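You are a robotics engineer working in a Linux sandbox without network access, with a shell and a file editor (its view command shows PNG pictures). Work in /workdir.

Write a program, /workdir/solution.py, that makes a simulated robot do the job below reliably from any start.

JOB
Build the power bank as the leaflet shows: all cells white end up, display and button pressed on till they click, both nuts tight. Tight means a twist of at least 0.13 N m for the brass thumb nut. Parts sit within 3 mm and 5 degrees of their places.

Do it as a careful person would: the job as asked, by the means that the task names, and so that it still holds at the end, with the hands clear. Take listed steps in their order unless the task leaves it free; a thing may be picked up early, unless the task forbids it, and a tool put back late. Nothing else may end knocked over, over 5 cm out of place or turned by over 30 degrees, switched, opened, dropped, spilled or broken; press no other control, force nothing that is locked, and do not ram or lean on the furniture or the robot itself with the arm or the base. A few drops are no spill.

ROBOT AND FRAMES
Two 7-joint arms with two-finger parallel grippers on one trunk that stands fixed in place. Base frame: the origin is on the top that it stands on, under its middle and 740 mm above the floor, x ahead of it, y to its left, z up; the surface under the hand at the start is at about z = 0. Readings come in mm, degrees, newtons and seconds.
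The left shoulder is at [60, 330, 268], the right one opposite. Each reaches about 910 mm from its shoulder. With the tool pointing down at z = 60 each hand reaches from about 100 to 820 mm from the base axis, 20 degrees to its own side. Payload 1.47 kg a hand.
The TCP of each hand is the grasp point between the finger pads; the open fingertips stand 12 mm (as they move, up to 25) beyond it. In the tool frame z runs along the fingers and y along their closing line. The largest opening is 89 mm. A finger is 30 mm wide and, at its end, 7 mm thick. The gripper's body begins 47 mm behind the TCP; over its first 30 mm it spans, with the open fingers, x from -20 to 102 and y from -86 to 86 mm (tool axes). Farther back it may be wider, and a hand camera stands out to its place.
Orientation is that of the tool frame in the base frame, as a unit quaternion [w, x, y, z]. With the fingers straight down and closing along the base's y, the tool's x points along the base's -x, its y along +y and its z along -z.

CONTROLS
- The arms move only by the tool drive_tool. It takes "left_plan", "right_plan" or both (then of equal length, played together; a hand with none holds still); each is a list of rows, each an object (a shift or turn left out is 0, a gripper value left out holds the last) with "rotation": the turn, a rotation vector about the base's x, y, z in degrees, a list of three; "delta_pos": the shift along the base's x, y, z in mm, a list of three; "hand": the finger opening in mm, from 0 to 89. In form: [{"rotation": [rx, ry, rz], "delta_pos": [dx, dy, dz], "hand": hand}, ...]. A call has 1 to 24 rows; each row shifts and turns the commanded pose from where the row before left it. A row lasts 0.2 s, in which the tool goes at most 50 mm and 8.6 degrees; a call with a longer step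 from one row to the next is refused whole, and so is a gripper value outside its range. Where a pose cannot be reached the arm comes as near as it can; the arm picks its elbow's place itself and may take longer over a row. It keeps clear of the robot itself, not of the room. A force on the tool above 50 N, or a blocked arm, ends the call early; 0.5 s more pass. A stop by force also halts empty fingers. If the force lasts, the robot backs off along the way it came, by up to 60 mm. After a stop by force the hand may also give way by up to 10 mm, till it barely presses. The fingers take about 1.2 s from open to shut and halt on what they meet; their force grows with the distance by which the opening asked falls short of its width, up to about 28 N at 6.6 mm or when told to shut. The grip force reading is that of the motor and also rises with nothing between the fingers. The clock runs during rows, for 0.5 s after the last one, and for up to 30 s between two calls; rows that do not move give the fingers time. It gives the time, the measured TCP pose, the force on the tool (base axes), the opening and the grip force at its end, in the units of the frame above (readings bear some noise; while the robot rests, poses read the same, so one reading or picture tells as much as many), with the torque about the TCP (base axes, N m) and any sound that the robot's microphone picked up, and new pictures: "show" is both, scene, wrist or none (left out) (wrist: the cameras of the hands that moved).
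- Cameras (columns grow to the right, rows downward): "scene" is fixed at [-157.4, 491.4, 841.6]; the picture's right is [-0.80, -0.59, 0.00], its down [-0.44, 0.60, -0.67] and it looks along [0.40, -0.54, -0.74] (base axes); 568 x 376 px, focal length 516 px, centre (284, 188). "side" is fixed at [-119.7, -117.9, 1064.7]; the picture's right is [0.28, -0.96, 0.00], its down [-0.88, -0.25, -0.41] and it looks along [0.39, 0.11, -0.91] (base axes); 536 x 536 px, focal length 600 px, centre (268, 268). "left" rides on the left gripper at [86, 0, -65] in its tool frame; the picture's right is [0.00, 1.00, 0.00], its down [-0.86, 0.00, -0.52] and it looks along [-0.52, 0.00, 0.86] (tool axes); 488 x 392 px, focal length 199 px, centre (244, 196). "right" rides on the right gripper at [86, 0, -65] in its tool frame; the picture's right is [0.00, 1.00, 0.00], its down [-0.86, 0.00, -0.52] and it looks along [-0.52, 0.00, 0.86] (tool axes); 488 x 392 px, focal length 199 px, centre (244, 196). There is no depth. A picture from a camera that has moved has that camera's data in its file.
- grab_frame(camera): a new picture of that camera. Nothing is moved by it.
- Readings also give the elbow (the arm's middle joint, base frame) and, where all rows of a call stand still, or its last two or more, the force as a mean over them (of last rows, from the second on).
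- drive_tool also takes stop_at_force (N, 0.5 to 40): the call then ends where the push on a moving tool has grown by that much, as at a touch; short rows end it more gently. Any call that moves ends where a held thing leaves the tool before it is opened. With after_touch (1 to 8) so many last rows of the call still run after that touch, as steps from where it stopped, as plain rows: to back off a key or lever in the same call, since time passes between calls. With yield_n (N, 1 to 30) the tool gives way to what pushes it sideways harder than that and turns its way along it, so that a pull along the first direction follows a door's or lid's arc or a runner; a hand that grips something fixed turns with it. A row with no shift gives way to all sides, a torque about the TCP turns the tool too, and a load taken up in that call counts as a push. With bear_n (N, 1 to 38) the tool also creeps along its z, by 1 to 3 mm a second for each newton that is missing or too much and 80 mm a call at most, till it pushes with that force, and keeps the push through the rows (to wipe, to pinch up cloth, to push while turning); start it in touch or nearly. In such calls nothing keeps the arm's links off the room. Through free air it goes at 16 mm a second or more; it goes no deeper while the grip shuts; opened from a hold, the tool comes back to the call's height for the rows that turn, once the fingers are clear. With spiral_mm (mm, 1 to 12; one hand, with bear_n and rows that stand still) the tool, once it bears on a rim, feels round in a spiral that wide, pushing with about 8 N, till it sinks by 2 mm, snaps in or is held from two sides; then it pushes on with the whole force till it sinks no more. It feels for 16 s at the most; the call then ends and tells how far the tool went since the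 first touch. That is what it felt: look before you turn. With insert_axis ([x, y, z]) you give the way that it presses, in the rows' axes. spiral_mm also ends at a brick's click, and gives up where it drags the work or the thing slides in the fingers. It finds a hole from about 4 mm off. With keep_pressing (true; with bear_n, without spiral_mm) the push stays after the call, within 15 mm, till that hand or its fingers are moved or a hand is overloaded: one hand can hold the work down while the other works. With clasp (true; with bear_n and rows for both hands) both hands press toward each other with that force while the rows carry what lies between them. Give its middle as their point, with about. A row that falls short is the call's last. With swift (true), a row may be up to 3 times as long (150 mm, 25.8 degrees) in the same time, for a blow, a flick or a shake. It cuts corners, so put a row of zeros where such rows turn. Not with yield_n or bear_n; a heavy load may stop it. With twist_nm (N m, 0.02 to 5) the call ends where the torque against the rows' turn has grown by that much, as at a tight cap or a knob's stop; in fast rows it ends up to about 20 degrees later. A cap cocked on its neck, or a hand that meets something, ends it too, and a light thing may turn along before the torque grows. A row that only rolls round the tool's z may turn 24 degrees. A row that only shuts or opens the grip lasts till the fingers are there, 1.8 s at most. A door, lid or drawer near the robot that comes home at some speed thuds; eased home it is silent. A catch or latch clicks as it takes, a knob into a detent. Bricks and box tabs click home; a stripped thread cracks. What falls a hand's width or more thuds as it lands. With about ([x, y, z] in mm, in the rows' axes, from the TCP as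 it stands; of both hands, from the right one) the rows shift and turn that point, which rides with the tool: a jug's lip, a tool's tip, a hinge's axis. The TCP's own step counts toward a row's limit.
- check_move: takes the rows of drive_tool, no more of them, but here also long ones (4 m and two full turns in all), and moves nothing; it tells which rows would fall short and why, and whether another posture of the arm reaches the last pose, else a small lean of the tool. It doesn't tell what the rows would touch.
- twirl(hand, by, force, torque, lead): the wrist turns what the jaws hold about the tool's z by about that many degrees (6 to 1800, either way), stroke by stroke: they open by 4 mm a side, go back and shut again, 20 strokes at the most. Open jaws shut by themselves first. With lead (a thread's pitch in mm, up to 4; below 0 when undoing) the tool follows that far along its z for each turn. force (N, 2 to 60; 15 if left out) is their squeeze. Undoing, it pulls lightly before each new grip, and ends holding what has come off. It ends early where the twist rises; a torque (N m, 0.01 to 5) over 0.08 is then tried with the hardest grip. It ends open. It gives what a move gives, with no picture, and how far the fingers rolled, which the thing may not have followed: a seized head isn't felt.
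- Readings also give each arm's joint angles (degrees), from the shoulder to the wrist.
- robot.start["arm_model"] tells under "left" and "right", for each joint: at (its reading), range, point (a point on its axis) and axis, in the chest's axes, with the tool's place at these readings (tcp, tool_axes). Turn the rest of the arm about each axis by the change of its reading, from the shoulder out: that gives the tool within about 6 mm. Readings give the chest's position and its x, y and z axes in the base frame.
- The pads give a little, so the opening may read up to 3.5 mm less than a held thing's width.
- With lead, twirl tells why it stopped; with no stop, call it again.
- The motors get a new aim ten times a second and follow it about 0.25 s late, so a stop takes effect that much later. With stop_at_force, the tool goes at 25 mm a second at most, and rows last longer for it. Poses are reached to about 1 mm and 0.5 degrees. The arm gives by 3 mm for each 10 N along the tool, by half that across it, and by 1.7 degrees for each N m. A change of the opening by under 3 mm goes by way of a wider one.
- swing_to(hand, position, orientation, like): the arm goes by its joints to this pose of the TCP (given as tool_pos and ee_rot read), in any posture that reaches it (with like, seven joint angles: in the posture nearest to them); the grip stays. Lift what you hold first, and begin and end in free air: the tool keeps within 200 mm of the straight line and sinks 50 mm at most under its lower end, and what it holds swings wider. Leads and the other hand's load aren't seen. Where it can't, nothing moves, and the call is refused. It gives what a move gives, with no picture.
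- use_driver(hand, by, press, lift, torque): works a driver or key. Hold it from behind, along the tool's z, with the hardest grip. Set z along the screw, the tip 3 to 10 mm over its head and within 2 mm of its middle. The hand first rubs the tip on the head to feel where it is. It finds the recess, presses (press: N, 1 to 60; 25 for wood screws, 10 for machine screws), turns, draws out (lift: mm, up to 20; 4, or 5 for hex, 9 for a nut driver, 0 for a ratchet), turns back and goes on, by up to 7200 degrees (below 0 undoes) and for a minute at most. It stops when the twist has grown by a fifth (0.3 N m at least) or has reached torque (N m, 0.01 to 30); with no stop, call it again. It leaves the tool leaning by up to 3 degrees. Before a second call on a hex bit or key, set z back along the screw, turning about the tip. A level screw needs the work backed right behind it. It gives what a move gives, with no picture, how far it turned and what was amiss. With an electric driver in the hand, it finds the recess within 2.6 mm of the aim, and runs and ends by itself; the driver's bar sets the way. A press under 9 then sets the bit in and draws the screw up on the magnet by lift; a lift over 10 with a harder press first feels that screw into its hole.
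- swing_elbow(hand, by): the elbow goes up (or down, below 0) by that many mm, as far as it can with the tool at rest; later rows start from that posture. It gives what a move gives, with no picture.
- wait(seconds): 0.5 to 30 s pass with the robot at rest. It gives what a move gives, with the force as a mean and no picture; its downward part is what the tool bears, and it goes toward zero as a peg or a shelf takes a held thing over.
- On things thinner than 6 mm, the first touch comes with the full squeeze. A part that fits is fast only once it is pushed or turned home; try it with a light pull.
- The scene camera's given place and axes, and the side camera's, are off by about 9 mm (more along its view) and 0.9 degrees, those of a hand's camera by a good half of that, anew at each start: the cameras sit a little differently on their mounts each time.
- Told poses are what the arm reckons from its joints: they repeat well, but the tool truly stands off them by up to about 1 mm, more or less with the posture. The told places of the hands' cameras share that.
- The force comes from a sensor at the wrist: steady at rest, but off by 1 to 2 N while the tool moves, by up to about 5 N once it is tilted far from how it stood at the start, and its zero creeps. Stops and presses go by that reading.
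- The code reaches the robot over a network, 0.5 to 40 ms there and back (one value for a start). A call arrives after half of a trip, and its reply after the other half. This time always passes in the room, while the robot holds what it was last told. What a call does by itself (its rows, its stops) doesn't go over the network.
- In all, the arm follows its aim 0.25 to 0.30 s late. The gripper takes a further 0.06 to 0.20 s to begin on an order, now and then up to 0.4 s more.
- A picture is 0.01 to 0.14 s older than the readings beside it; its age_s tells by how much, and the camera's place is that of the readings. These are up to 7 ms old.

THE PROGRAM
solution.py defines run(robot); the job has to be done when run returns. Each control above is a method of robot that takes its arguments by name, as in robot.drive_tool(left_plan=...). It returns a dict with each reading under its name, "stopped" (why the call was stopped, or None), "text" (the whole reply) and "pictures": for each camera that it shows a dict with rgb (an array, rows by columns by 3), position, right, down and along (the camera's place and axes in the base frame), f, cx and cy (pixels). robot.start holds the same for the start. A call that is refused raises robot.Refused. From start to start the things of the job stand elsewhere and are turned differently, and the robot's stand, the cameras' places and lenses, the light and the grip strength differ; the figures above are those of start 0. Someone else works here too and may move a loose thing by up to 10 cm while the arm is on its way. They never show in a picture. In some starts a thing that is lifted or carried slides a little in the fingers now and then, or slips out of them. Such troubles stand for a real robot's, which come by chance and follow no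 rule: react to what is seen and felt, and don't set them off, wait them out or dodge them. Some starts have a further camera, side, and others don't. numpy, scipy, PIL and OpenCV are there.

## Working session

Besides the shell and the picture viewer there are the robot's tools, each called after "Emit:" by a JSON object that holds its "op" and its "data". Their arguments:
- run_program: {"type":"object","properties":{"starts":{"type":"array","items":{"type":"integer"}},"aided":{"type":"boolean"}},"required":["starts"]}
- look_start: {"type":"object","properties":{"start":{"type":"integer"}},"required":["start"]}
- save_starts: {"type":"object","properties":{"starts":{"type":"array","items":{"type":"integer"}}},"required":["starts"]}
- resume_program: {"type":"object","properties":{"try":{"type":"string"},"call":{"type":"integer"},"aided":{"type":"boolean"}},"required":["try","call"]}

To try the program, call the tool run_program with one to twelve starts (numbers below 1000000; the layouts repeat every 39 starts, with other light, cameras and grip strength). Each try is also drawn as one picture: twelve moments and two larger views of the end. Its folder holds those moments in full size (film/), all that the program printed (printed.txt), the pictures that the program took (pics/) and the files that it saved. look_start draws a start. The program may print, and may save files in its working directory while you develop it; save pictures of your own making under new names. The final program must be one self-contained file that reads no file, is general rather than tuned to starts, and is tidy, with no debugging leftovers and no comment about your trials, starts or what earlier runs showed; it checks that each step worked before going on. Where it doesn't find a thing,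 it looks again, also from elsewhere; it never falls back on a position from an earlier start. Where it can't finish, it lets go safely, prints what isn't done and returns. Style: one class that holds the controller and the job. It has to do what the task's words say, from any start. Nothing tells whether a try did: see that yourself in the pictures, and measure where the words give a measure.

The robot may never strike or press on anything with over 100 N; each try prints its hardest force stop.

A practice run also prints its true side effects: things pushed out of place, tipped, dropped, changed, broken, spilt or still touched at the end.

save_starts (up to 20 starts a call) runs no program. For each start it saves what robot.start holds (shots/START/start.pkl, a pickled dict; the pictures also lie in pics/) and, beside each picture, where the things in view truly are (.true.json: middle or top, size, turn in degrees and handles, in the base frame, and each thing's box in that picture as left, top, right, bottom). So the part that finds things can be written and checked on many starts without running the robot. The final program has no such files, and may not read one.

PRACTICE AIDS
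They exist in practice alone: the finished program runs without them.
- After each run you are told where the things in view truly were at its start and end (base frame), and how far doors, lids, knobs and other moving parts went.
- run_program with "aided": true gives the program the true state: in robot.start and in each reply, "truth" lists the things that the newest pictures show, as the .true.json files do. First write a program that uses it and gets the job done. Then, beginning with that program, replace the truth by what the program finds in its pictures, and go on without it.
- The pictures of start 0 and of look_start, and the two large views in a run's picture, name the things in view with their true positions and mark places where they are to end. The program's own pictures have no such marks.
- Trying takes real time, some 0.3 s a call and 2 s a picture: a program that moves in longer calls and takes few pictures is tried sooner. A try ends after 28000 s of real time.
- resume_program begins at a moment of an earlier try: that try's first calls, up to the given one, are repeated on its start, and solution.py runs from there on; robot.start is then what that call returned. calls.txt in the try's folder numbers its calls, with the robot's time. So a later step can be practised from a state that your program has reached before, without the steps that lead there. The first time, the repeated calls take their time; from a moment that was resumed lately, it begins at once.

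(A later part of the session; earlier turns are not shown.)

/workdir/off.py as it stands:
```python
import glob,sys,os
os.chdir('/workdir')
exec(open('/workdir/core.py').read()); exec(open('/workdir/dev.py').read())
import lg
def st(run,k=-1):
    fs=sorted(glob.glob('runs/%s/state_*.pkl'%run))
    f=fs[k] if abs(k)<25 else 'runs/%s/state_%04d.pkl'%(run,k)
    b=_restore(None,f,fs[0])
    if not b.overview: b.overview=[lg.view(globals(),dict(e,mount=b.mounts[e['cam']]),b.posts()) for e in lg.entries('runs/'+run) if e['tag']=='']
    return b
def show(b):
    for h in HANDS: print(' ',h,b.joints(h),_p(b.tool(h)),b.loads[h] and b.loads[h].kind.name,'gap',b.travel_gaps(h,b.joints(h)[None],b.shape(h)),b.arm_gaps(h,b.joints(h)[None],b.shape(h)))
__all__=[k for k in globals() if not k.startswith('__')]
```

Emit:
{"op": "run_program", "data": {"starts": [445,449,450,451,452,453,454,455,456,459,464,465], "aided": false}}

```text
start 445: the program ran to its end; ended at 1666 s after 907 calls; force stops 0; side effects: none; picture: runs/052_start445/film.png
truly, at the start (base frame, mm): power bank base middle [137.0, -167.0, 54.0], turned 100.0 degrees; green contact plate middle [274.0, -230.0, 10.0], turned -119.0 degrees; black cell holder middle [428.0, -231.0, 12.0], turned 100.0 degrees; purple cell middle [305.0, 217.0, 33.0], turned -90.0 degrees; purple cell middle [305.0, 167.0, 33.0], turned -43.0 degrees; purple cell middle [388.0, 129.0, 34.0], turned -17.0 degrees; purple cell middle [212.0, -36.0, 33.0], turned 132.0 degrees; purple cell middle [263.0, 275.0, 33.0], turned 22.0 degrees; purple cell middle [255.0, 167.0, 33.0], turned 145.0 degrees; purple cell middle [255.0, 117.0, 33.0], turned -168.0 degrees; purple cell middle [319.0, -142.0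, 33.0], turned 10.0 degrees; orange cell cap middle [309.0, -38.0, 7.0], turned 26.0 degrees; white spacer middle [495.0, -301.0, 5.0], turned 80.0 degrees; white spacer middle [197.0, 14.0, 5.0], turned -148.0 degrees; blue control board middle [95.0, -2.0, 7.0], turned -86.0 degrees; silver case middle [440.0, -34.0, 40.0], turned -92.0 degrees
truly, at the end (base frame, mm): power bank base middle [414.0, -191.0, 54.0], turned -28.0 degrees; green contact plate middle [414.0, -191.0, 5.0], turned 152.0 degrees; black cell holder middle [414.0, -191.0, 20.0], turned -28.0 degrees; purple cell middle [400.0, -196.0, 40.0], turned 78.0 degrees; purple cell middle [419.0, -205.0, 40.0], turned 142.0 degrees; purple cell middle [428.0, -188.0, 40.0], turned -89.0 degrees; purple cell middle [410.0, -177.0, 40.0], turned 60.0 degrees; purple cell middle [391.0, -168.0, 40.0], turned -132.0 degrees; purple cell middle [437.0, -216.0, 40.0], turned -47.0 degrees; purple cell middle [382.0, -186.0, 40.0], turned 6.0 degrees; purple cell middle [447.0, -197.0, 40.0], turned -138.0 degrees; orange cell cap middle [414.0, -191.0, 68.0], turned -28.0 degrees; white spacer middle [373.0, -169.0, 80.0], turned 19.0 degrees; blue control board middle [414.0, -191.0, 92.0], turned -28.0 degrees; silver case middle [415.0, -191.0, 52.0], turned 152.0 degrees; grey top plate middle [414.0, -191.0, 96.0], turned -28.0 degrees
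Trouble: the cell is not where it was.
Trouble: the power bank is not where it was.
The power bank is built.

start 449: the program ran to its end; ended at 1731 s after 895 calls; force stops 0; side effects: none; picture: runs/052_start449/film.png
truly, at the start (base frame, mm): power bank base middle [217.0, -37.0, 54.0], turned 165.0 degrees; green contact plate middle [98.0, -129.0, 3.0], turned -108.0 degrees; black cell holder middle [292.0, -173.0, 12.0], turned -84.0 degrees; purple cell middle [261.0, 350.0, 33.0], turned 170.0 degrees; purple cell middle [255.0, 217.0, 33.0], turned -43.0 degrees; purple cell middle [255.0, 167.0, 33.0], turned 4.0 degrees; purple cell middle [291.0, 143.0, 33.0], turned 1.0 degrees; purple cell middle [182.0, 324.0, 33.0], turned -110.0 degrees; purple cell middle [205.0, 217.0, 33.0], turned 145.0 degrees; purple cell middle [205.0, 167.0, 33.0], turned -168.0 degrees; purple cell middle [170.0, 76.0, 33.0], turned 145.0 degrees; orange cell cap middle [419.0, -140.0, 7.0], turned -85.0 degrees; white spacer middle [108.0, -246.0, 5.0], turned -39.0 degrees; white spacer middle [218.0, -249.0, 5.0], turned -25.0 degrees; blue control board middle [357.0, 183.0, 14.0], turned -89.0 degrees; silver case middle [390.0, -2.0, 40.0], turned -87.0 degrees
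truly, at the end (base frame, mm): power bank base middle [217.0, -37.0, 54.0], turned 163.0 degrees; green contact plate middle [217.0, -37.0, 5.0], turned 163.0 degrees; black cell holder middle [218.0, -37.0, 20.0], turned -17.0 degrees; purple cell middle [185.0, -38.0, 40.0], turned 167.0 degrees; purple cell middle [245.0, -56.0, 40.0], turned -39.0 degrees; purple cell middle [204.0, -44.0, 40.0], turned 14.0 degrees; purple cell middle [210.0, -24.0, 40.0], turned -11.0 degrees; purple cell middle [225.0, -51.0, 40.0], turned 153.0 degrees; purple cell middle [191.0, -17.0, 40.0], turned 135.0 degrees; purple cell middle [231.0, -31.0, 40.0], turned -173.0 degrees; purple cell middle [251.0, -36.0, 40.0], turned 132.0 degrees; orange cell cap middle [218.0, -37.0, 68.0], turned -17.0 degrees; white spacer middle [263.0, -51.0, 80.0], turned -12.0 degrees; white spacer middle [172.0, -24.0, 80.0], turned 17.0 degrees; blue control board middle [218.0, -37.0, 92.0], turned 163.0 degrees; silver case middle [218.0, -38.0, 52.0], turned -17.0 degrees
Trouble: the cell is not where it was.
Trouble: the spacer is not where it was.
The power bank is built.

start 450: the program ran to its end; ended at 1760 s after 948 calls; force stops 0; side effects: none; picture: runs/052_start450/film.png
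truly, at the start (base frame, mm): power bank base middle [258.0, -363.0, 54.0], turned -35.0 degrees; green contact plate middle [219.0, -571.0, 11.0], turned -60.0 degrees; black cell holder middle [-24.0, -591.0, 12.0], turned -111.0 degrees; purple cell middle [255.0, -133.0, 33.0], turned -90.0 degrees; purple cell middle [255.0, -183.0, 33.0], turned -43.0 degrees; purple cell middle [255.0, -233.0, 33.0], turned 4.0 degrees; purple cell middle [291.0, -454.0, 33.0], turned -31.0 degrees; purple cell middle [263.0, -35.0, 33.0], turned 71.0 degrees; purple cell middle [205.0, -183.0, 33.0], turned 145.0 degrees; purple cell middle [205.0, -233.0, 33.0], turned -168.0 degrees; purple cell middle [92.0, -451.0, 33.0], turned 147.0 degrees; orange cell cap middle [9.0, -461.0, 7.0], turned 81.0 degrees; white spacer middle [363.0, -633.0, 5.0], turned 176.0 degrees; white spacer middle [138.0, -469.0, 5.0], turned -148.0 degrees; blue control board middle [333.0, -216.0, 15.0], turned -97.0 degrees; silver case middle [406.0, -332.0, 40.0], turned 177.0 degrees
truly, at the end (base frame, mm): power bank base middle [391.0, 180.0, 54.0], turned 89.0 degrees; green contact plate middle [391.0, 179.0, 5.0], turned 89.0 degrees; black cell holder middle [391.0, 179.0, 20.0], turned -91.0 degrees; purple cell middle [380.0, 211.0, 40.0], turned -90.0 degrees; purple cell middle [401.0, 189.0, 40.0], turned 80.0 degrees; purple cell middle [402.0, 210.0, 40.0], turned 97.0 degrees; purple cell middle [380.0, 190.0, 40.0], turned -31.0 degrees; purple cell middle [400.0, 148.0, 40.0], turned 71.0 degrees; purple cell middle [401.0, 168.0, 40.0], turned 148.0 degrees; purple cell middle [380.0, 147.0, 40.0], turned -150.0 degrees; purple cell middle [380.0, 169.0, 40.0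], turned -97.0 degrees; orange cell cap middle [391.0, 179.0, 68.0], turned -91.0 degrees; white spacer middle [390.0, 132.0, 80.0], turned -138.0 degrees; white spacer middle [391.0, 227.0, 80.0], turned -1.0 degrees; blue control board middle [391.0, 179.0, 92.0], turned -91.0 degrees; silver case middle [391.0, 179.0, 52.0], turned -91.0 degrees
The power bank is built.

start 451: the program ran to its end; ended at 1473 s after 818 calls; force stops 0; side effects: none; picture: runs/052_start451/film.png
truly, at the start (base frame, mm): power bank base middle [300.0, -46.0, 54.0], turned -109.0 degrees; green contact plate middle [164.0, -138.0, 3.0], turned -97.0 degrees; black cell holder middle [356.0, -180.0, 12.0], turned -4.0 degrees; purple cell middle [305.0, 217.0, 33.0], turned -90.0 degrees; purple cell middle [305.0, 167.0, 33.0], turned -43.0 degrees; purple cell middle [305.0, 117.0, 33.0], turned 4.0 degrees; purple cell middle [408.0, -84.0, 33.0], turned -143.0 degrees; purple cell middle [196.0, 176.0, 33.0], turned -110.0 degrees; purple cell middle [255.0, 167.0, 33.0], turned 145.0 degrees; purple cell middle [255.0, 117.0, 33.0], turned -168.0 degrees; purple cell middle [120.0, -51.0, 33.0], turned -22.0 degrees; orange cell cap middle [464.0, -275.0, 7.0], turned -86.0 degrees; white spacer middle [210.0, -296.0, 5.0], turned 68.0 degrees; white spacer middle [439.0, -171.0, 5.0], turned 147.0 degrees; blue control board middle [376.0, 194.0, 13.0], turned -81.0 degrees; silver case middle [445.0, 1.0, 40.0], turned -10.0 degrees
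truly, at the end (base frame, mm): power bank base middle [299.0, -44.0, 54.0], turned -113.0 degrees; green contact plate middle [299.0, -45.0, 5.0], turned -113.0 degrees; black cell holder middle [299.0, -44.0, 20.0], turned 67.0 degrees; purple cell middle [293.0, -31.0, 40.0], turned -137.0 degrees; purple cell middle [286.0, -50.0, 40.0], turned -83.0 degrees; purple cell middle [313.0, -39.0, 40.0], turned 26.0 degrees; purple cell middle [296.0, -78.0, 40.0], turned -148.0 degrees; purple cell middle [277.0, -69.0, 40.0], turned -130.0 degrees; purple cell middle [321.0, -19.0, 40.0], turned 113.0 degrees; purple cell middle [304.0, -58.0, 40.0], turned -148.0 degrees; purple cell middle [301.0, -11.0, 40.0], turned -11.0 degrees; orange cell cap middle [299.0, -44.0, 68.0], turned -113.0 degrees; white spacer middle [280.0, -88.0, 80.0], turned 148.0 degrees; blue control board middle [298.0, -44.0, 92.0], turned -113.0 degrees; silver case middle [299.0, -44.0, 52.0], turned 67.0 degrees; grey top plate middle [299.0, -44.0, 96.0], turned -113.0 degrees
Trouble: the cell cap is not where it was.
The power bank is built.

start 452: the program ran to its end; ended at 1451 s after 801 calls; force stops 0; side effects: none; picture: runs/052_start452/film.png
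truly, at the start (base frame, mm): power bank base middle [333.0, -63.0, 54.0], turned -102.0 degrees; green contact plate middle [361.0, -231.0, 3.0], turned -83.0 degrees; black cell holder middle [435.0, -80.0, 12.0], turned 53.0 degrees; purple cell middle [305.0, 218.0, 33.0], turned -90.0 degrees; purple cell middle [305.0, 167.0, 33.0], turned -43.0 degrees; purple cell middle [305.0, 118.0, 33.0], turned 4.0 degrees; purple cell middle [352.0, 61.0, 33.0], turned -24.0 degrees; purple cell middle [151.0, 195.0, 33.0], turned 97.0 degrees; purple cell middle [255.0, 167.0, 33.0], turned 145.0 degrees; purple cell middle [255.0, 118.0, 33.0], turned -168.0 degrees; purple cell middle [255.0, 67.0, 33.0], turned -121.0 degrees; orange cell cap middle [573.0, -377.0, 7.0], turned -111.0 degrees; white spacer middle [497.0, -360.0, 5.0], turned -113.0 degrees; white spacer middle [443.0, -165.0, 5.0], turned -103.0 degrees; blue control board middle [360.0, 163.0, 12.0], turned -97.0 degrees; silver case middle [215.0, -82.0, 40.0], turned 37.0 degrees
truly, at the end (base frame, mm): power bank base middle [331.0, -62.0, 54.0], turned -107.0 degrees; green contact plate middle [331.0, -62.0, 5.0], turned -107.0 degrees; black cell holder middle [332.0, -62.0, 20.0], turned 73.0 degrees; purple cell middle [318.0, -69.0, 40.0], turned -80.0 degrees; purple cell middle [351.0, -35.0, 40.0], turned -33.0 degrees; purple cell middle [344.0, -55.0, 40.0], turned -18.0 degrees; purple cell middle [332.0, -95.0, 40.0], turned -26.0 degrees; purple cell middle [312.0, -88.0, 40.0], turned 122.0 degrees; purple cell middle [331.0, -29.0, 40.0], turned 124.0 degrees; purple cell middle [338.0, -75.0, 40.0], turned 129.0 degrees; purple cell middle [324.0, -49.0, 40.0], turned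 -121.0 degrees; orange cell cap middle [331.0, -62.0, 68.0], turned -107.0 degrees; white spacer middle [345.0, -17.0, 80.0], turned -68.0 degrees; white spacer middle [317.0, -108.0, 80.0], turned -135.0 degrees; blue control board middle [331.0, -62.0, 92.0], turned -107.0 degrees; silver case middle [331.0, -62.0, 52.0], turned 73.0 degrees
Trouble: the thumb nut is not where it was.
The power bank is built.

start 453: the program ran to its end; ended at 1575 s after 883 calls; force stops 0; side effects: none; picture: runs/052_start453/film.png
truly, at the start (base frame, mm): power bank base middle [133.0, -106.0, 54.0], turned -7.0 degrees; green contact plate middle [256.0, -267.0, 11.0], turned -90.0 degrees; black cell holder middle [296.0, -392.0, 12.0], turned -34.0 degrees; purple cell middle [305.0, 167.0, 33.0], turned -90.0 degrees; purple cell middle [305.0, 117.0, 33.0], turned -43.0 degrees; purple cell middle [367.0, 46.0, 33.0], turned 95.0 degrees; purple cell middle [243.0, -74.0, 33.0], turned -99.0 degrees; purple cell middle [173.0, 237.0, 33.0], turned -10.0 degrees; purple cell middle [255.0, 117.0, 33.0], turned 145.0 degrees; purple cell middle [255.0, 67.0, 33.0], turned -168.0 degrees; purple cell middle [149.0, -9.0, 33.0], turned -178.0 degrees; orange cell cap middle [431.0, -361.0, 7.0], turned -123.0 degrees; white spacer middle [199.0, -238.0, 5.0], turned 110.0 degrees; white spacer middle [425.0, -241.0, 5.0], turned 177.0 degrees; blue control board middle [324.0, -106.0, 7.0], turned -115.0 degrees; silver case middle [444.0, -82.0, 40.0], turned 106.0 degrees
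truly, at the end (base frame, mm): power bank base middle [152.0, 76.0, 54.0], turned 42.0 degrees; green contact plate middle [152.0, 75.0, 5.0], turned -138.0 degrees; black cell holder middle [152.0, 76.0, 20.0], turned 42.0 degrees; purple cell middle [151.0, 61.0, 40.0], turned -48.0 degrees; purple cell middle [136.0, 47.0, 40.0], turned -37.0 degrees; purple cell middle [183.0, 89.0, 40.0], turned 87.0 degrees; purple cell middle [122.0, 62.0, 40.0], turned -20.0 degrees; purple cell middle [167.0, 75.0, 40.0], turned 23.0 degrees; purple cell middle [153.0, 91.0, 40.0], turned -146.0 degrees; purple cell middle [137.0, 77.0, 40.0], turned -115.0 degrees; purple cell middle [169.0, 105.0, 40.0], turned 139.0 degrees; orange cell cap middle [152.0, 76.0, 68.0], turned -138.0 degrees; white spacer middle [117.0, 44.0, 80.0], turned 62.0 degrees; white spacer middle [187.0, 108.0, 80.0], turned -143.0 degrees; blue control board middle [152.0, 76.0, 92.0], turned -138.0 degrees; silver case middle [152.0, 76.0, 52.0], turned -138.0 degrees
Trouble: stopped in row 8 (right hand): the held thing left the tool; the commanded pose is now the measured one.
The power bank is built.

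start 454: the program ran to its end; ended at 1521 s after 843 calls; force stops 0; side effects: none; picture: runs/052_start454/film.png
truly, at the start (base frame, mm): power bank base middle [72.0, -92.0, 54.0], turned 178.0 degrees; green contact plate middle [295.0, -362.0, 3.0], turned -106.0 degrees; black cell holder middle [352.0, -187.0, 12.0], turned -39.0 degrees; purple cell middle [305.0, 117.0, 33.0], turned -90.0 degrees; purple cell middle [305.0, 67.0, 33.0], turned -43.0 degrees; purple cell middle [305.0, 17.0, 33.0], turned 4.0 degrees; purple cell middle [314.0, -101.0, 33.0], turned 180.0 degrees; purple cell middle [121.0, 115.0, 33.0], turned -58.0 degrees; purple cell middle [255.0, 67.0, 33.0], turned 145.0 degrees; purple cell middle [255.0, 17.0, 33.0], turned -168.0 degrees; purple cell middle [255.0, -33.0, 33.0], turned -121.0 degrees; orange cell cap middle [442.0, -313.0, 7.0], turned 19.0 degrees; white spacer middle [328.0, -261.0, 5.0], turned -102.0 degrees; white spacer middle [121.0, -157.0, 5.0], turned 88.0 degrees; blue control board middle [242.0, -121.0, 7.0], turned 98.0 degrees; silver case middle [467.0, -108.0, 40.0], turned 72.0 degrees
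truly, at the end (base frame, mm): power bank base middle [177.0, 30.0, 54.0], turned 80.0 degrees; green contact plate middle [177.0, 30.0, 5.0], turned -100.0 degrees; black cell holder middle [177.0, 30.0, 20.0], turned 80.0 degrees; purple cell middle [168.0, 42.0, 40.0], turned -82.0 degrees; purple cell middle [161.0, 1.0, 40.0], turned -41.0 degrees; purple cell middle [164.0, 21.0, 40.0], turned -34.0 degrees; purple cell middle [193.0, 58.0, 40.0], turned -169.0 degrees; purple cell middle [172.0, 63.0, 40.0], turned -89.0 degrees; purple cell middle [189.0, 38.0, 40.0], turned 177.0 degrees; purple cell middle [181.0, -3.0, 40.0], turned -162.0 degrees; purple cell middle [185.0, 17.0, 40.0], turned -42.0 degrees; orange cell cap middle [177.0, 30.0, 68.0], turned 80.0 degrees; white spacer middle [185.0, 76.0, 80.0], turned -172.0 degrees; white spacer middle [169.0, -17.0, 80.0], turned 64.0 degrees; blue control board middle [177.0, 29.0, 92.0], turned 80.0 degrees; silver case middle [177.0, 30.0, 52.0], turned 80.0 degrees
Trouble: something is in the way of the fingers.
Trouble: something is in the way of the fingers.
The power bank is built.

start 455: the program ran to its end; ended at 1645 s after 888 calls; force stops 0; side effects: none; picture: runs/052_start455/film.png
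truly, at the start (base frame, mm): power bank base middle [249.0, -91.0, 54.0], turned 176.0 degrees; green contact plate middle [251.0, -225.0, 11.0], turned -98.0 degrees; black cell holder middle [235.0, -369.0, 12.0], turned -116.0 degrees; purple cell middle [361.0, 249.0, 33.0], turned 114.0 degrees; purple cell middle [305.0, 167.0, 33.0], turned -43.0 degrees; purple cell middle [383.0, 122.0, 34.0], turned -64.0 degrees; purple cell middle [360.0, 48.0, 33.0], turned 135.0 degrees; purple cell middle [192.0, 209.0, 33.0], turned -146.0 degrees; purple cell middle [255.0, 167.0, 33.0], turned 145.0 degrees; purple cell middle [224.0, 81.0, 33.0], turned 126.0 degrees; purple cell middle [284.0, 12.0, 33.0], turned 167.0 degrees; orange cell cap middle [383.0, -153.0, 7.0], turned 15.0 degrees; white spacer middle [399.0, -55.0, 5.0], turned 107.0 degrees; white spacer middle [347.0, -49.0, 5.0], turned 32.0 degrees; blue control board middle [197.0, 2.0, 7.0], turned 23.0 degrees; silver case middle [466.0, -40.0, 40.0], turned -88.0 degrees
truly, at the end (base frame, mm): power bank base middle [299.0, -156.0, 54.0], turned -82.0 degrees; green contact plate middle [299.0, -156.0, 5.0], turned -82.0 degrees; black cell holder middle [299.0, -156.0, 20.0], turned -82.0 degrees; purple cell middle [313.0, -186.0, 40.0], turned 127.0 degrees; purple cell middle [289.0, -168.0, 40.0], turned 90.0 degrees; purple cell middle [310.0, -165.0, 40.0], turned 18.0 degrees; purple cell middle [292.0, -189.0, 40.0], turned -122.0 degrees; purple cell middle [304.0, -124.0, 40.0], turned -46.0 degrees; purple cell middle [287.0, -148.0, 40.0], turned -111.0 degrees; purple cell middle [308.0, -144.0, 40.0], turned -94.0 degrees; purple cell middle [284.0, -127.0, 40.0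], turned -123.0 degrees; orange cell cap middle [299.0, -156.0, 68.0], turned 98.0 degrees; white spacer middle [292.0, -109.0, 80.0], turned -124.0 degrees; white spacer middle [306.0, -203.0, 80.0], turned 100.0 degrees; blue control board middle [299.0, -156.0, 92.0], turned 99.0 degrees; silver case middle [299.0, -156.0, 52.0], turned 98.0 degrees
Trouble: the power bank is not where it was.
The power bank is built.

start 456: the program ran to its end; ended at 1523 s after 808 calls; force stops 0; side effects: none; picture: runs/052_start456/film.png
truly, at the start (base frame, mm): power bank base middle [223.0, -99.0, 54.0], turned 116.0 degrees; green contact plate middle [131.0, -174.0, 3.0], turned -95.0 degrees; black cell holder middle [271.0, -495.0, 12.0], turned -29.0 degrees; purple cell middle [255.0, 167.0, 33.0], turned -90.0 degrees; purple cell middle [255.0, 117.0, 33.0], turned -43.0 degrees; purple cell middle [287.0, 78.0, 33.0], turned 176.0 degrees; purple cell middle [359.0, -201.0, 33.0], turned 27.0 degrees; purple cell middle [257.0, 256.0, 33.0], turned 73.0 degrees; purple cell middle [205.0, 117.0, 33.0], turned 145.0 degrees; purple cell middle [205.0, 67.0, 33.0], turned -168.0 degrees; purple cell middle [148.0, -8.0, 33.0], turned 21.0 degrees; orange cell cap middle [20.0, -152.0, 7.0], turned -68.0 degrees; white spacer middle [126.0, -66.0, 5.0], turned -42.0 degrees; white spacer middle [167.0, -390.0, 5.0], turned -115.0 degrees; blue control board middle [344.0, 210.0, 7.0], turned -166.0 degrees; silver case middle [388.0, -60.0, 40.0], turned 86.0 degrees
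truly, at the end (base frame, mm): power bank base middle [219.0, -99.0, 54.0], turned 107.0 degrees; green contact plate middle [219.0, -100.0, 5.0], turned -73.0 degrees; black cell holder middle [219.0, -100.0, 20.0], turned 107.0 degrees; purple cell middle [213.0, -113.0, 40.0], turned -112.0 degrees; purple cell middle [206.0, -92.0, 40.0], turned -40.0 degrees; purple cell middle [200.0, -72.0, 40.0], turned 142.0 degrees; purple cell middle [232.0, -106.0, 40.0], turned 18.0 degrees; purple cell middle [218.0, -133.0, 40.0], turned -35.0 degrees; purple cell middle [220.0, -66.0, 40.0], turned 153.0 degrees; purple cell middle [238.0, -126.0, 40.0], turned -167.0 degrees; purple cell middle [226.0, -86.0, 40.0], turned -7.0 degrees; orange cell cap middle [219.0, -99.0, 68.0], turned -73.0 degrees; white spacer middle [233.0, -145.0, 80.0], turned 3.0 degrees; white spacer middle [205.0, -54.0, 80.0], turned -96.0 degrees; blue control board middle [219.0, -99.0, 92.0], turned 107.0 degrees; silver case middle [219.0, -99.0, 52.0], turned 107.0 degrees
Trouble: no clear way for the left arm.
The power bank is built.

start 459: the program ran to its end; ended at 1640 s after 898 calls; force stops 0; side effects: none; picture: runs/052_start459/film.png
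truly, at the start (base frame, mm): power bank base middle [189.0, -48.0, 54.0], turned -147.0 degrees; green contact plate middle [222.0, -191.0, 7.0], turned -86.0 degrees; black cell holder middle [263.0, -355.0, 12.0], turned 148.0 degrees; purple cell middle [349.0, 166.0, 33.0], turned 180.0 degrees; purple cell middle [305.0, 167.0, 33.0], turned -43.0 degrees; purple cell middle [334.0, 114.0, 33.0], turned 97.0 degrees; purple cell middle [370.0, -3.0, 33.0], turned 92.0 degrees; purple cell middle [151.0, 270.0, 33.0], turned 40.0 degrees; purple cell middle [255.0, 167.0, 33.0], turned 145.0 degrees; purple cell middle [255.0, 117.0, 33.0], turned -168.0 degrees; purple cell middle [322.0, -8.0, 33.0], turned 39.0 degrees; orange cell cap middle [402.0, -204.0, 7.0], turned 145.0 degrees; white spacer middle [430.0, -87.0, 5.0], turned 98.0 degrees; white spacer middle [317.0, -249.0, 5.0], turned -114.0 degrees; blue control board middle [404.0, 192.0, 13.0], turned -96.0 degrees; silver case middle [343.0, -98.0, 40.0], turned -5.0 degrees
truly, at the end (base frame, mm): power bank base middle [186.0, -48.0, 54.0], turned -152.0 degrees; green contact plate middle [186.0, -48.0, 5.0], turned -152.0 degrees; black cell holder middle [186.0, -47.0, 20.0], turned -152.0 degrees; purple cell middle [182.0, -62.0, 40.0], turned 154.0 degrees; purple cell middle [219.0, -41.0, 40.0], turned 30.0 degrees; purple cell middle [163.0, -71.0, 40.0], turned 40.0 degrees; purple cell middle [208.0, -23.0, 40.0], turned 105.0 degrees; purple cell middle [154.0, -53.0, 40.0], turned -18.0 degrees; purple cell middle [191.0, -32.0, 40.0], turned 179.0 degrees; purple cell middle [172.0, -43.0, 40.0], turned -150.0 degrees; purple cell middle [200.0, -52.0, 40.0], turned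 53.0 degrees; orange cell cap middle [186.0, -47.0, 68.0], turned -152.0 degrees; white spacer middle [228.0, -25.0, 80.0], turned 39.0 degrees; white spacer middle [145.0, -70.0, 80.0], turned -86.0 degrees; blue control board middle [186.0, -48.0, 92.0], turned -152.0 degrees; silver case middle [187.0, -47.0, 52.0], turned 28.0 degrees
Trouble: the cell holder is not where it was.
Trouble: no clear way for the right arm.
The power bank is built.

start 464: the program ran to its end; ended at 1832 s after 1029 calls; force stops 0; side effects: none; picture: runs/052_start464/film.png
truly, at the start (base frame, mm): power bank base middle [249.0, -32.0, 54.0], turned -96.0 degrees; green contact plate middle [297.0, -191.0, 7.0], turned -104.0 degrees; black cell holder middle [390.0, -236.0, 12.0], turned -114.0 degrees; purple cell middle [305.0, 217.0, 33.0], turned -90.0 degrees; purple cell middle [349.0, 192.0, 33.0], turned -6.0 degrees; purple cell middle [305.0, 117.0, 33.0], turned 4.0 degrees; purple cell middle [399.0, -109.0, 33.0], turned -115.0 degrees; purple cell middle [255.0, 217.0, 33.0], turned 98.0 degrees; purple cell middle [339.0, 155.0, 33.0], turned -159.0 degrees; purple cell middle [255.0, 117.0, 33.0], turned -168.0 degrees; purple cell middle [179.0, 45.0, 33.0], turned 90.0 degrees; orange cell cap middle [617.0, -329.0, 7.0], turned 180.0 degrees; white spacer middle [500.0, -388.0, 5.0], turned 156.0 degrees; white spacer middle [40.0, -244.0, 5.0], turned -94.0 degrees; blue control board middle [152.0, 190.0, 7.0], turned -41.0 degrees; silver case middle [440.0, 2.0, 40.0], turned 100.0 degrees
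truly, at the end (base frame, mm): power bank base middle [247.0, -31.0, 54.0], turned -100.0 degrees; green contact plate middle [248.0, -31.0, 5.0], turned -100.0 degrees; black cell holder middle [248.0, -31.0, 20.0], turned -100.0 degrees; purple cell middle [253.0, -63.0, 40.0], turned -77.0 degrees; purple cell middle [236.0, -39.0, 40.0], turned -78.0 degrees; purple cell middle [239.0, -18.0, 40.0], turned 85.0 degrees; purple cell middle [264.0, -1.0, 40.0], turned -122.0 degrees; purple cell middle [243.0, 2.0, 40.0], turned 145.0 degrees; purple cell middle [256.0, -43.0, 40.0], turned -152.0 degrees; purple cell middle [260.0, -23.0, 40.0], turned -179.0 degrees; purple cell middle [232.0, -60.0, 40.0], turned 99.0 degrees; orange cell cap middle [248.0, -31.0, 68.0], turned -100.0 degrees; white spacer middle [256.0, 16.0, 80.0], turned -140.0 degrees; white spacer middle [239.0, -78.0, 80.0], turned -94.0 degrees; blue control board middle [247.0, -31.0, 92.0], turned 80.0 degrees; silver case middle [247.0, -31.0, 52.0], turned 80.0 degrees
Trouble: something is in the way of the fingers.
Trouble: the cell holder is not where it was.
Trouble: stopped in row 8 (right hand): the held thing left the tool; the commanded pose is now the measured one.
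Trouble: stopped in row 8 (right hand): the held thing left the tool; the commanded pose is now the measured one.
Trouble: stopped in row 8 (right hand): the held thing left the tool; the commanded pose is now the measured one.
Trouble: stopped in row 8 (right hand): the held thing left the tool; the commanded pose is now the measured one.
Trouble: stopped in row 8 (right hand): the held thing left the tool; the commanded pose is now the measured one.
Trouble: no clear way for the right arm.
The power bank is built.

start 465: the program ran to its end; ended at 1595 s after 865 calls; force stops 0; side effects: none; picture: runs/052_start465/film.png
truly, at the start (base frame, mm): power bank base middle [408.0, -63.0, 54.0], turned 1.0 degrees; green contact plate middle [159.0, -146.0, 3.0], turned -93.0 degrees; black cell holder middle [394.0, -362.0, 12.0], turned 175.0 degrees; purple cell middle [255.0, 267.0, 33.0], turned -90.0 degrees; purple cell middle [255.0, 217.0, 33.0], turned -43.0 degrees; purple cell middle [255.0, 167.0, 33.0], turned 4.0 degrees; purple cell middle [255.0, 117.0, 33.0], turned 51.0 degrees; purple cell middle [256.0, 354.0, 33.0], turned -30.0 degrees; purple cell middle [205.0, 217.0, 33.0], turned 145.0 degrees; purple cell middle [205.0, 167.0, 33.0], turned -168.0 degrees; purple cell middle [205.0, 117.0, 33.0], turned -121.0 degrees; orange cell cap middle [217.0, -22.0, 7.0], turned 46.0 degrees; white spacer middle [388.0, -268.0, 5.0], turned 26.0 degrees; white spacer middle [150.0, -311.0, 5.0], turned -101.0 degrees; blue control board middle [77.0, 187.0, 7.0], turned 145.0 degrees; silver case middle [370.0, 56.0, 40.0], turned 148.0 degrees
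truly, at the end (base frame, mm): power bank base middle [408.0, -61.0, 54.0], turned 1.0 degrees; green contact plate middle [408.0, -61.0, 5.0], turned 0.0 degrees; black cell holder middle [408.0, -62.0, 20.0], turned 1.0 degrees; purple cell middle [376.0, -52.0, 40.0], turned -86.0 degrees; purple cell middle [397.0, -52.0, 40.0], turned -124.0 degrees; purple cell middle [398.0, -72.0, 40.0], turned 5.0 degrees; purple cell middle [377.0, -72.0, 40.0], turned 22.0 degrees; purple cell middle [440.0, -72.0, 40.0], turned 61.0 degrees; purple cell middle [419.0, -51.0, 40.0], turned 150.0 degrees; purple cell middle [440.0, -51.0, 40.0], turned 147.0 degrees; purple cell middle [419.0, -73.0, 40.0], turned -127.0 degrees; orange cell cap middle [408.0, -62.0, 68.0], turned 1.0 degrees; white spacer middle [456.0, -61.0, 80.0], turned 53.0 degrees; white spacer middle [361.0, -62.0, 80.0], turned -71.0 degrees; blue control board middle [409.0, -62.0, 92.0], turned -179.0 degrees; silver case middle [409.0, -62.0, 52.0], turned -179.0 degrees
Trouble: the cell is not where it was.
The power bank is built.
```

```bash
cd /workdir; export OMP_NUM_THREADS=1; cat ver.py; python3 ver.py v/x.png runs/052_start*; grep -n "STOP.*left the tool\|Trouble\|SLID\|search\|nut [0-9]\| tight " runs/052*/trace.txt | sed 's/runs.052_start//; s/trace.txt://; s/stopped in row//; s/the commanded pose.*//' | cut -c1-110 | grep -v "Trouble:  8"
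```

```text
# for each run: the view after the last cell, after the display, and the last view of the nuts
from off import *
from off import _print
import re
rows=[]
for run in sys.argv[2:]:
    es=lg.entries(run); fs=sorted(glob.glob(run+'/state_*.pkl')); tiles=[]
    for tag,z in (('cell',73),('display',95),('nut',102)):
        e=[e for e in es if e['tag']==tag][-1]
        b=_restore(None,[f for f in fs if int(f[-8:-4])>=e['n']][0] if any(int(f[-8:-4])>=e['n'] for f in fs) else fs[-1])
        v=lg.view(globals(),e,[]); P=b.built[0].pose
        x,y=np.meshgrid(np.arange(-66,66,0.5),np.arange(36,-36,-0.5))
        px,_=project(v,apply(P,np.stack([x,y,z+0*x],-1)))
        im=cv2.remap(v.rgb,px.astype(np.float32),None,cv2.INTER_CUBIC); im=(255*(im/255.)**0.75).astype(np.uint8)
        cv2.putText(im,run[-3:],(2,12),0,0.45,(255,255,0)); tiles.append(im)
    rows.append(np.hstack(tiles))
if len(rows)%2: rows.append(rows[0]*0)
h=len(rows)//2
cv2.imwrite(sys.argv[1],np.hstack([np.vstack(rows[:h]),np.vstack(rows[h:])])[...,::-1])
445/41:  search cell [ 158.96 -301.37  478.96   18.63]
445/43:!! Trouble: the cell is not where it was.
445/384:--- thumb nut 739 1115.6 cpu 111
445/404:  tight 98.45
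445/408:--- thumb nut 777 1313.4 cpu 113
445/435:  tight 99.29
445/455:!! Trouble: the power bank is not where it was.
445/458:  nut 99.9
445/462:  nut 100.17
449/177:  search cell [101.1  190.15 421.1  440.  ]
449/179:!! Trouble: the cell is not where it was.
449/276:  search spacer [ 221.01 -369.22  541.01  -49.22]
449/278:!! Trouble: the spacer is not where it was.
449/391:--- thumb nut 778 1249.8 cpu 292
449/411:  tight 98.09
449/415:--- thumb nut 817 1464.2 cpu 295
449/435:  tight 97.59
449/441:  nut 100.1
449/445:  nut 100.14
449/449:  tight 99.85
450/392:--- thumb nut 824 1312.3 cpu 216
450/412:  tight 102.76
450/416:--- thumb nut 863 1504.9 cpu 220
450/436:  tight 99.39
450/442:  nut 99.39
450/446:  nut 99.77
451/54:  SLID 0.15 0.7 [0.22 -0.01 -4.94|-0.03 -0.10 0.01]
451/58:  SLID 0.15 0.74 [0.20 -0.01 -4.93|-0.05 -0.04 0.01]
451/70:  SLID 0.09 0.76 [0.27 -0.01 -8.95|-0.04 -0.14 0.00]
451/233:  search cell cap [ 304.24 -435.17  624.24 -115.17]
451/235:!! Trouble: the cell cap is not where it was.
451/387:--- thumb nut 693 1000.8 cpu 85
451/407:  tight 98.98
451/411:--- thumb nut 736 1212.3 cpu 89
451/431:  tight 100.98
451/437:  nut 99.88
451/441:  nut 100.14
452/361:--- thumb nut 657 932.9 cpu 88
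452/381:  tight 97.46
452/385:--- thumb nut 695 1137.6 cpu 91
452/389:  search thumb nut [ 205.67 -482.83  525.67 -162.83]
452/391:!! Trouble: the thumb nut is not where it was.
452/411:  tight 99.56
452/417:  nut 100.09
452/421:  tight 100.19
452/424:  nut 100.07
453/212:  STOP 421 drive_tool  8 (right hand): the held thing left the tool; 
453/214:  search cell [ 206.8 -114.1  526.8  205.9]
453/401:--- thumb nut 764 1123.9 cpu 123
453/421:  tight 98.25
453/425:--- thumb nut 801 1322.1 cpu 126
453/445:  tight 97.99
453/451:  nut 100.3
453/455:  nut 100.14
454/44:!! Trouble: something is in the way of the fingers.
454/49:!! Trouble: something is in the way of the fingers.
454/311:  SLID 0.45 0.71 [-0.93 0.05 -2.24|-0.00 4.65 -0.07]
454/397:--- thumb nut 726 1062.2 cpu 122
454/417:  tight 100.32
454/421:--- thumb nut 763 1258.9 cpu 125
454/441:  tight 100.25
454/447:  nut 99.82
454/451:  nut 99.75
454/455:  tight 99.25
455/382:--- thumb nut 726 1087.0 cpu 102
455/402:  tight 99.74
455/406:--- thumb nut 763 1275.5 cpu 106
455/426:  tight 103.21
455/431:  search thumb nut [  41.65 -248.75  361.65   71.25]
455/435:  nut 100.98
455/439:  tight 100.48
455/456:!! Trouble: the power bank is not where it was.
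455/459:  nut 100.38
455/463:  tight 100.28
456/54:  SLID 0.11 0.72 [-0.48 0.01 -7.73|0.00 0.15 0.14]
456/58:  SLID 0.12 0.72 [-0.46 0.02 -7.72|0.02 0.14 0.14]
456/216:!! Trouble: no clear way for the left arm.
456/375:--- thumb nut 688 1040.8 cpu 133
456/394:  tight 99.94
456/398:--- thumb nut 726 1226.1 cpu 135
456/420:  tight 98.58
456/426:  nut 100.12
456/430:  nut 99.98
456/434:  tight 99.48
459/51:  search cell holder [ 102.56 -514.71  422.56 -194.71]
459/53:!! Trouble: the cell holder is not where it was.
459/73:!! Trouble: no clear way for the right arm.
459/407:--- thumb nut 766 1148.6 cpu 140
459/427:  tight 98.32
459/431:--- thumb nut 804 1347.5 cpu 143
459/451:  tight 101.86
459/457:  nut 99.56
459/461:  tight 99.46
459/464:  nut 99.63
464/34:!! Trouble: something is in the way of the fingers.
464/38:  search cell holder [ 230.41 -395.59  550.41  -75.59]
464/40:!! Trouble: the cell holder is not where it was.
464/71:  STOP 153 drive_tool  8 (right hand): the held thing left the tool; 
464/74:  search cell holder [ 202.6 -442.4  522.6 -122.4]
464/81:  STOP 176 drive_tool  8 (right hand): the held thing left the tool; 
464/83:  search cell holder [ 200.3 -442.6  520.3 -122.6]
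464/108:  STOP 233 drive_tool  8 (right hand): the held thing left the tool; 
464/110:  search cell [  18.6 -115.3  338.6  204.7]
464/135:  STOP 290 drive_tool  8 (right hand): the held thing left the tool; 
464/137:  search cell [ 95.3 -42.9 415.3 277.1]
464/277:  STOP 572 drive_tool  8 (right hand): the held thing left the tool; 
464/279:  search cell cap [ 173.6 -243.6  493.6   76.4]
464/318:!! Trouble: no clear way for the right arm.
464/439:  SLID 0.27 0.76 [-0.15 -0.05 -5.12|-0.38 3.21 -0.05]
464/443:  SLID 0.29 0.81 [-0.16 -0.04 -5.15|-0.37 3.18 -0.05]
464/452:--- thumb nut 905 1361.9 cpu 144
464/472:  tight 97.62
464/476:--- thumb nut 947 1572.1 cpu 147
464/496:  tight 98.44
464/502:  nut 99.5
464/506:  tight 99.2
464/509:  nut 99.51
465/196:  search cell [ 95.4  192.95 415.4  440.  ]
465/198:!! Trouble: the cell is not where it was.
465/378:--- thumb nut 742 1143.9 cpu 171
465/397:  tight 99.5
465/401:--- thumb nut 780 1324.7 cpu 173
465/421:  tight 98.25
465/427:  nut 100.4
465/431:  tight 100.6
465/434:  nut 100.5
```

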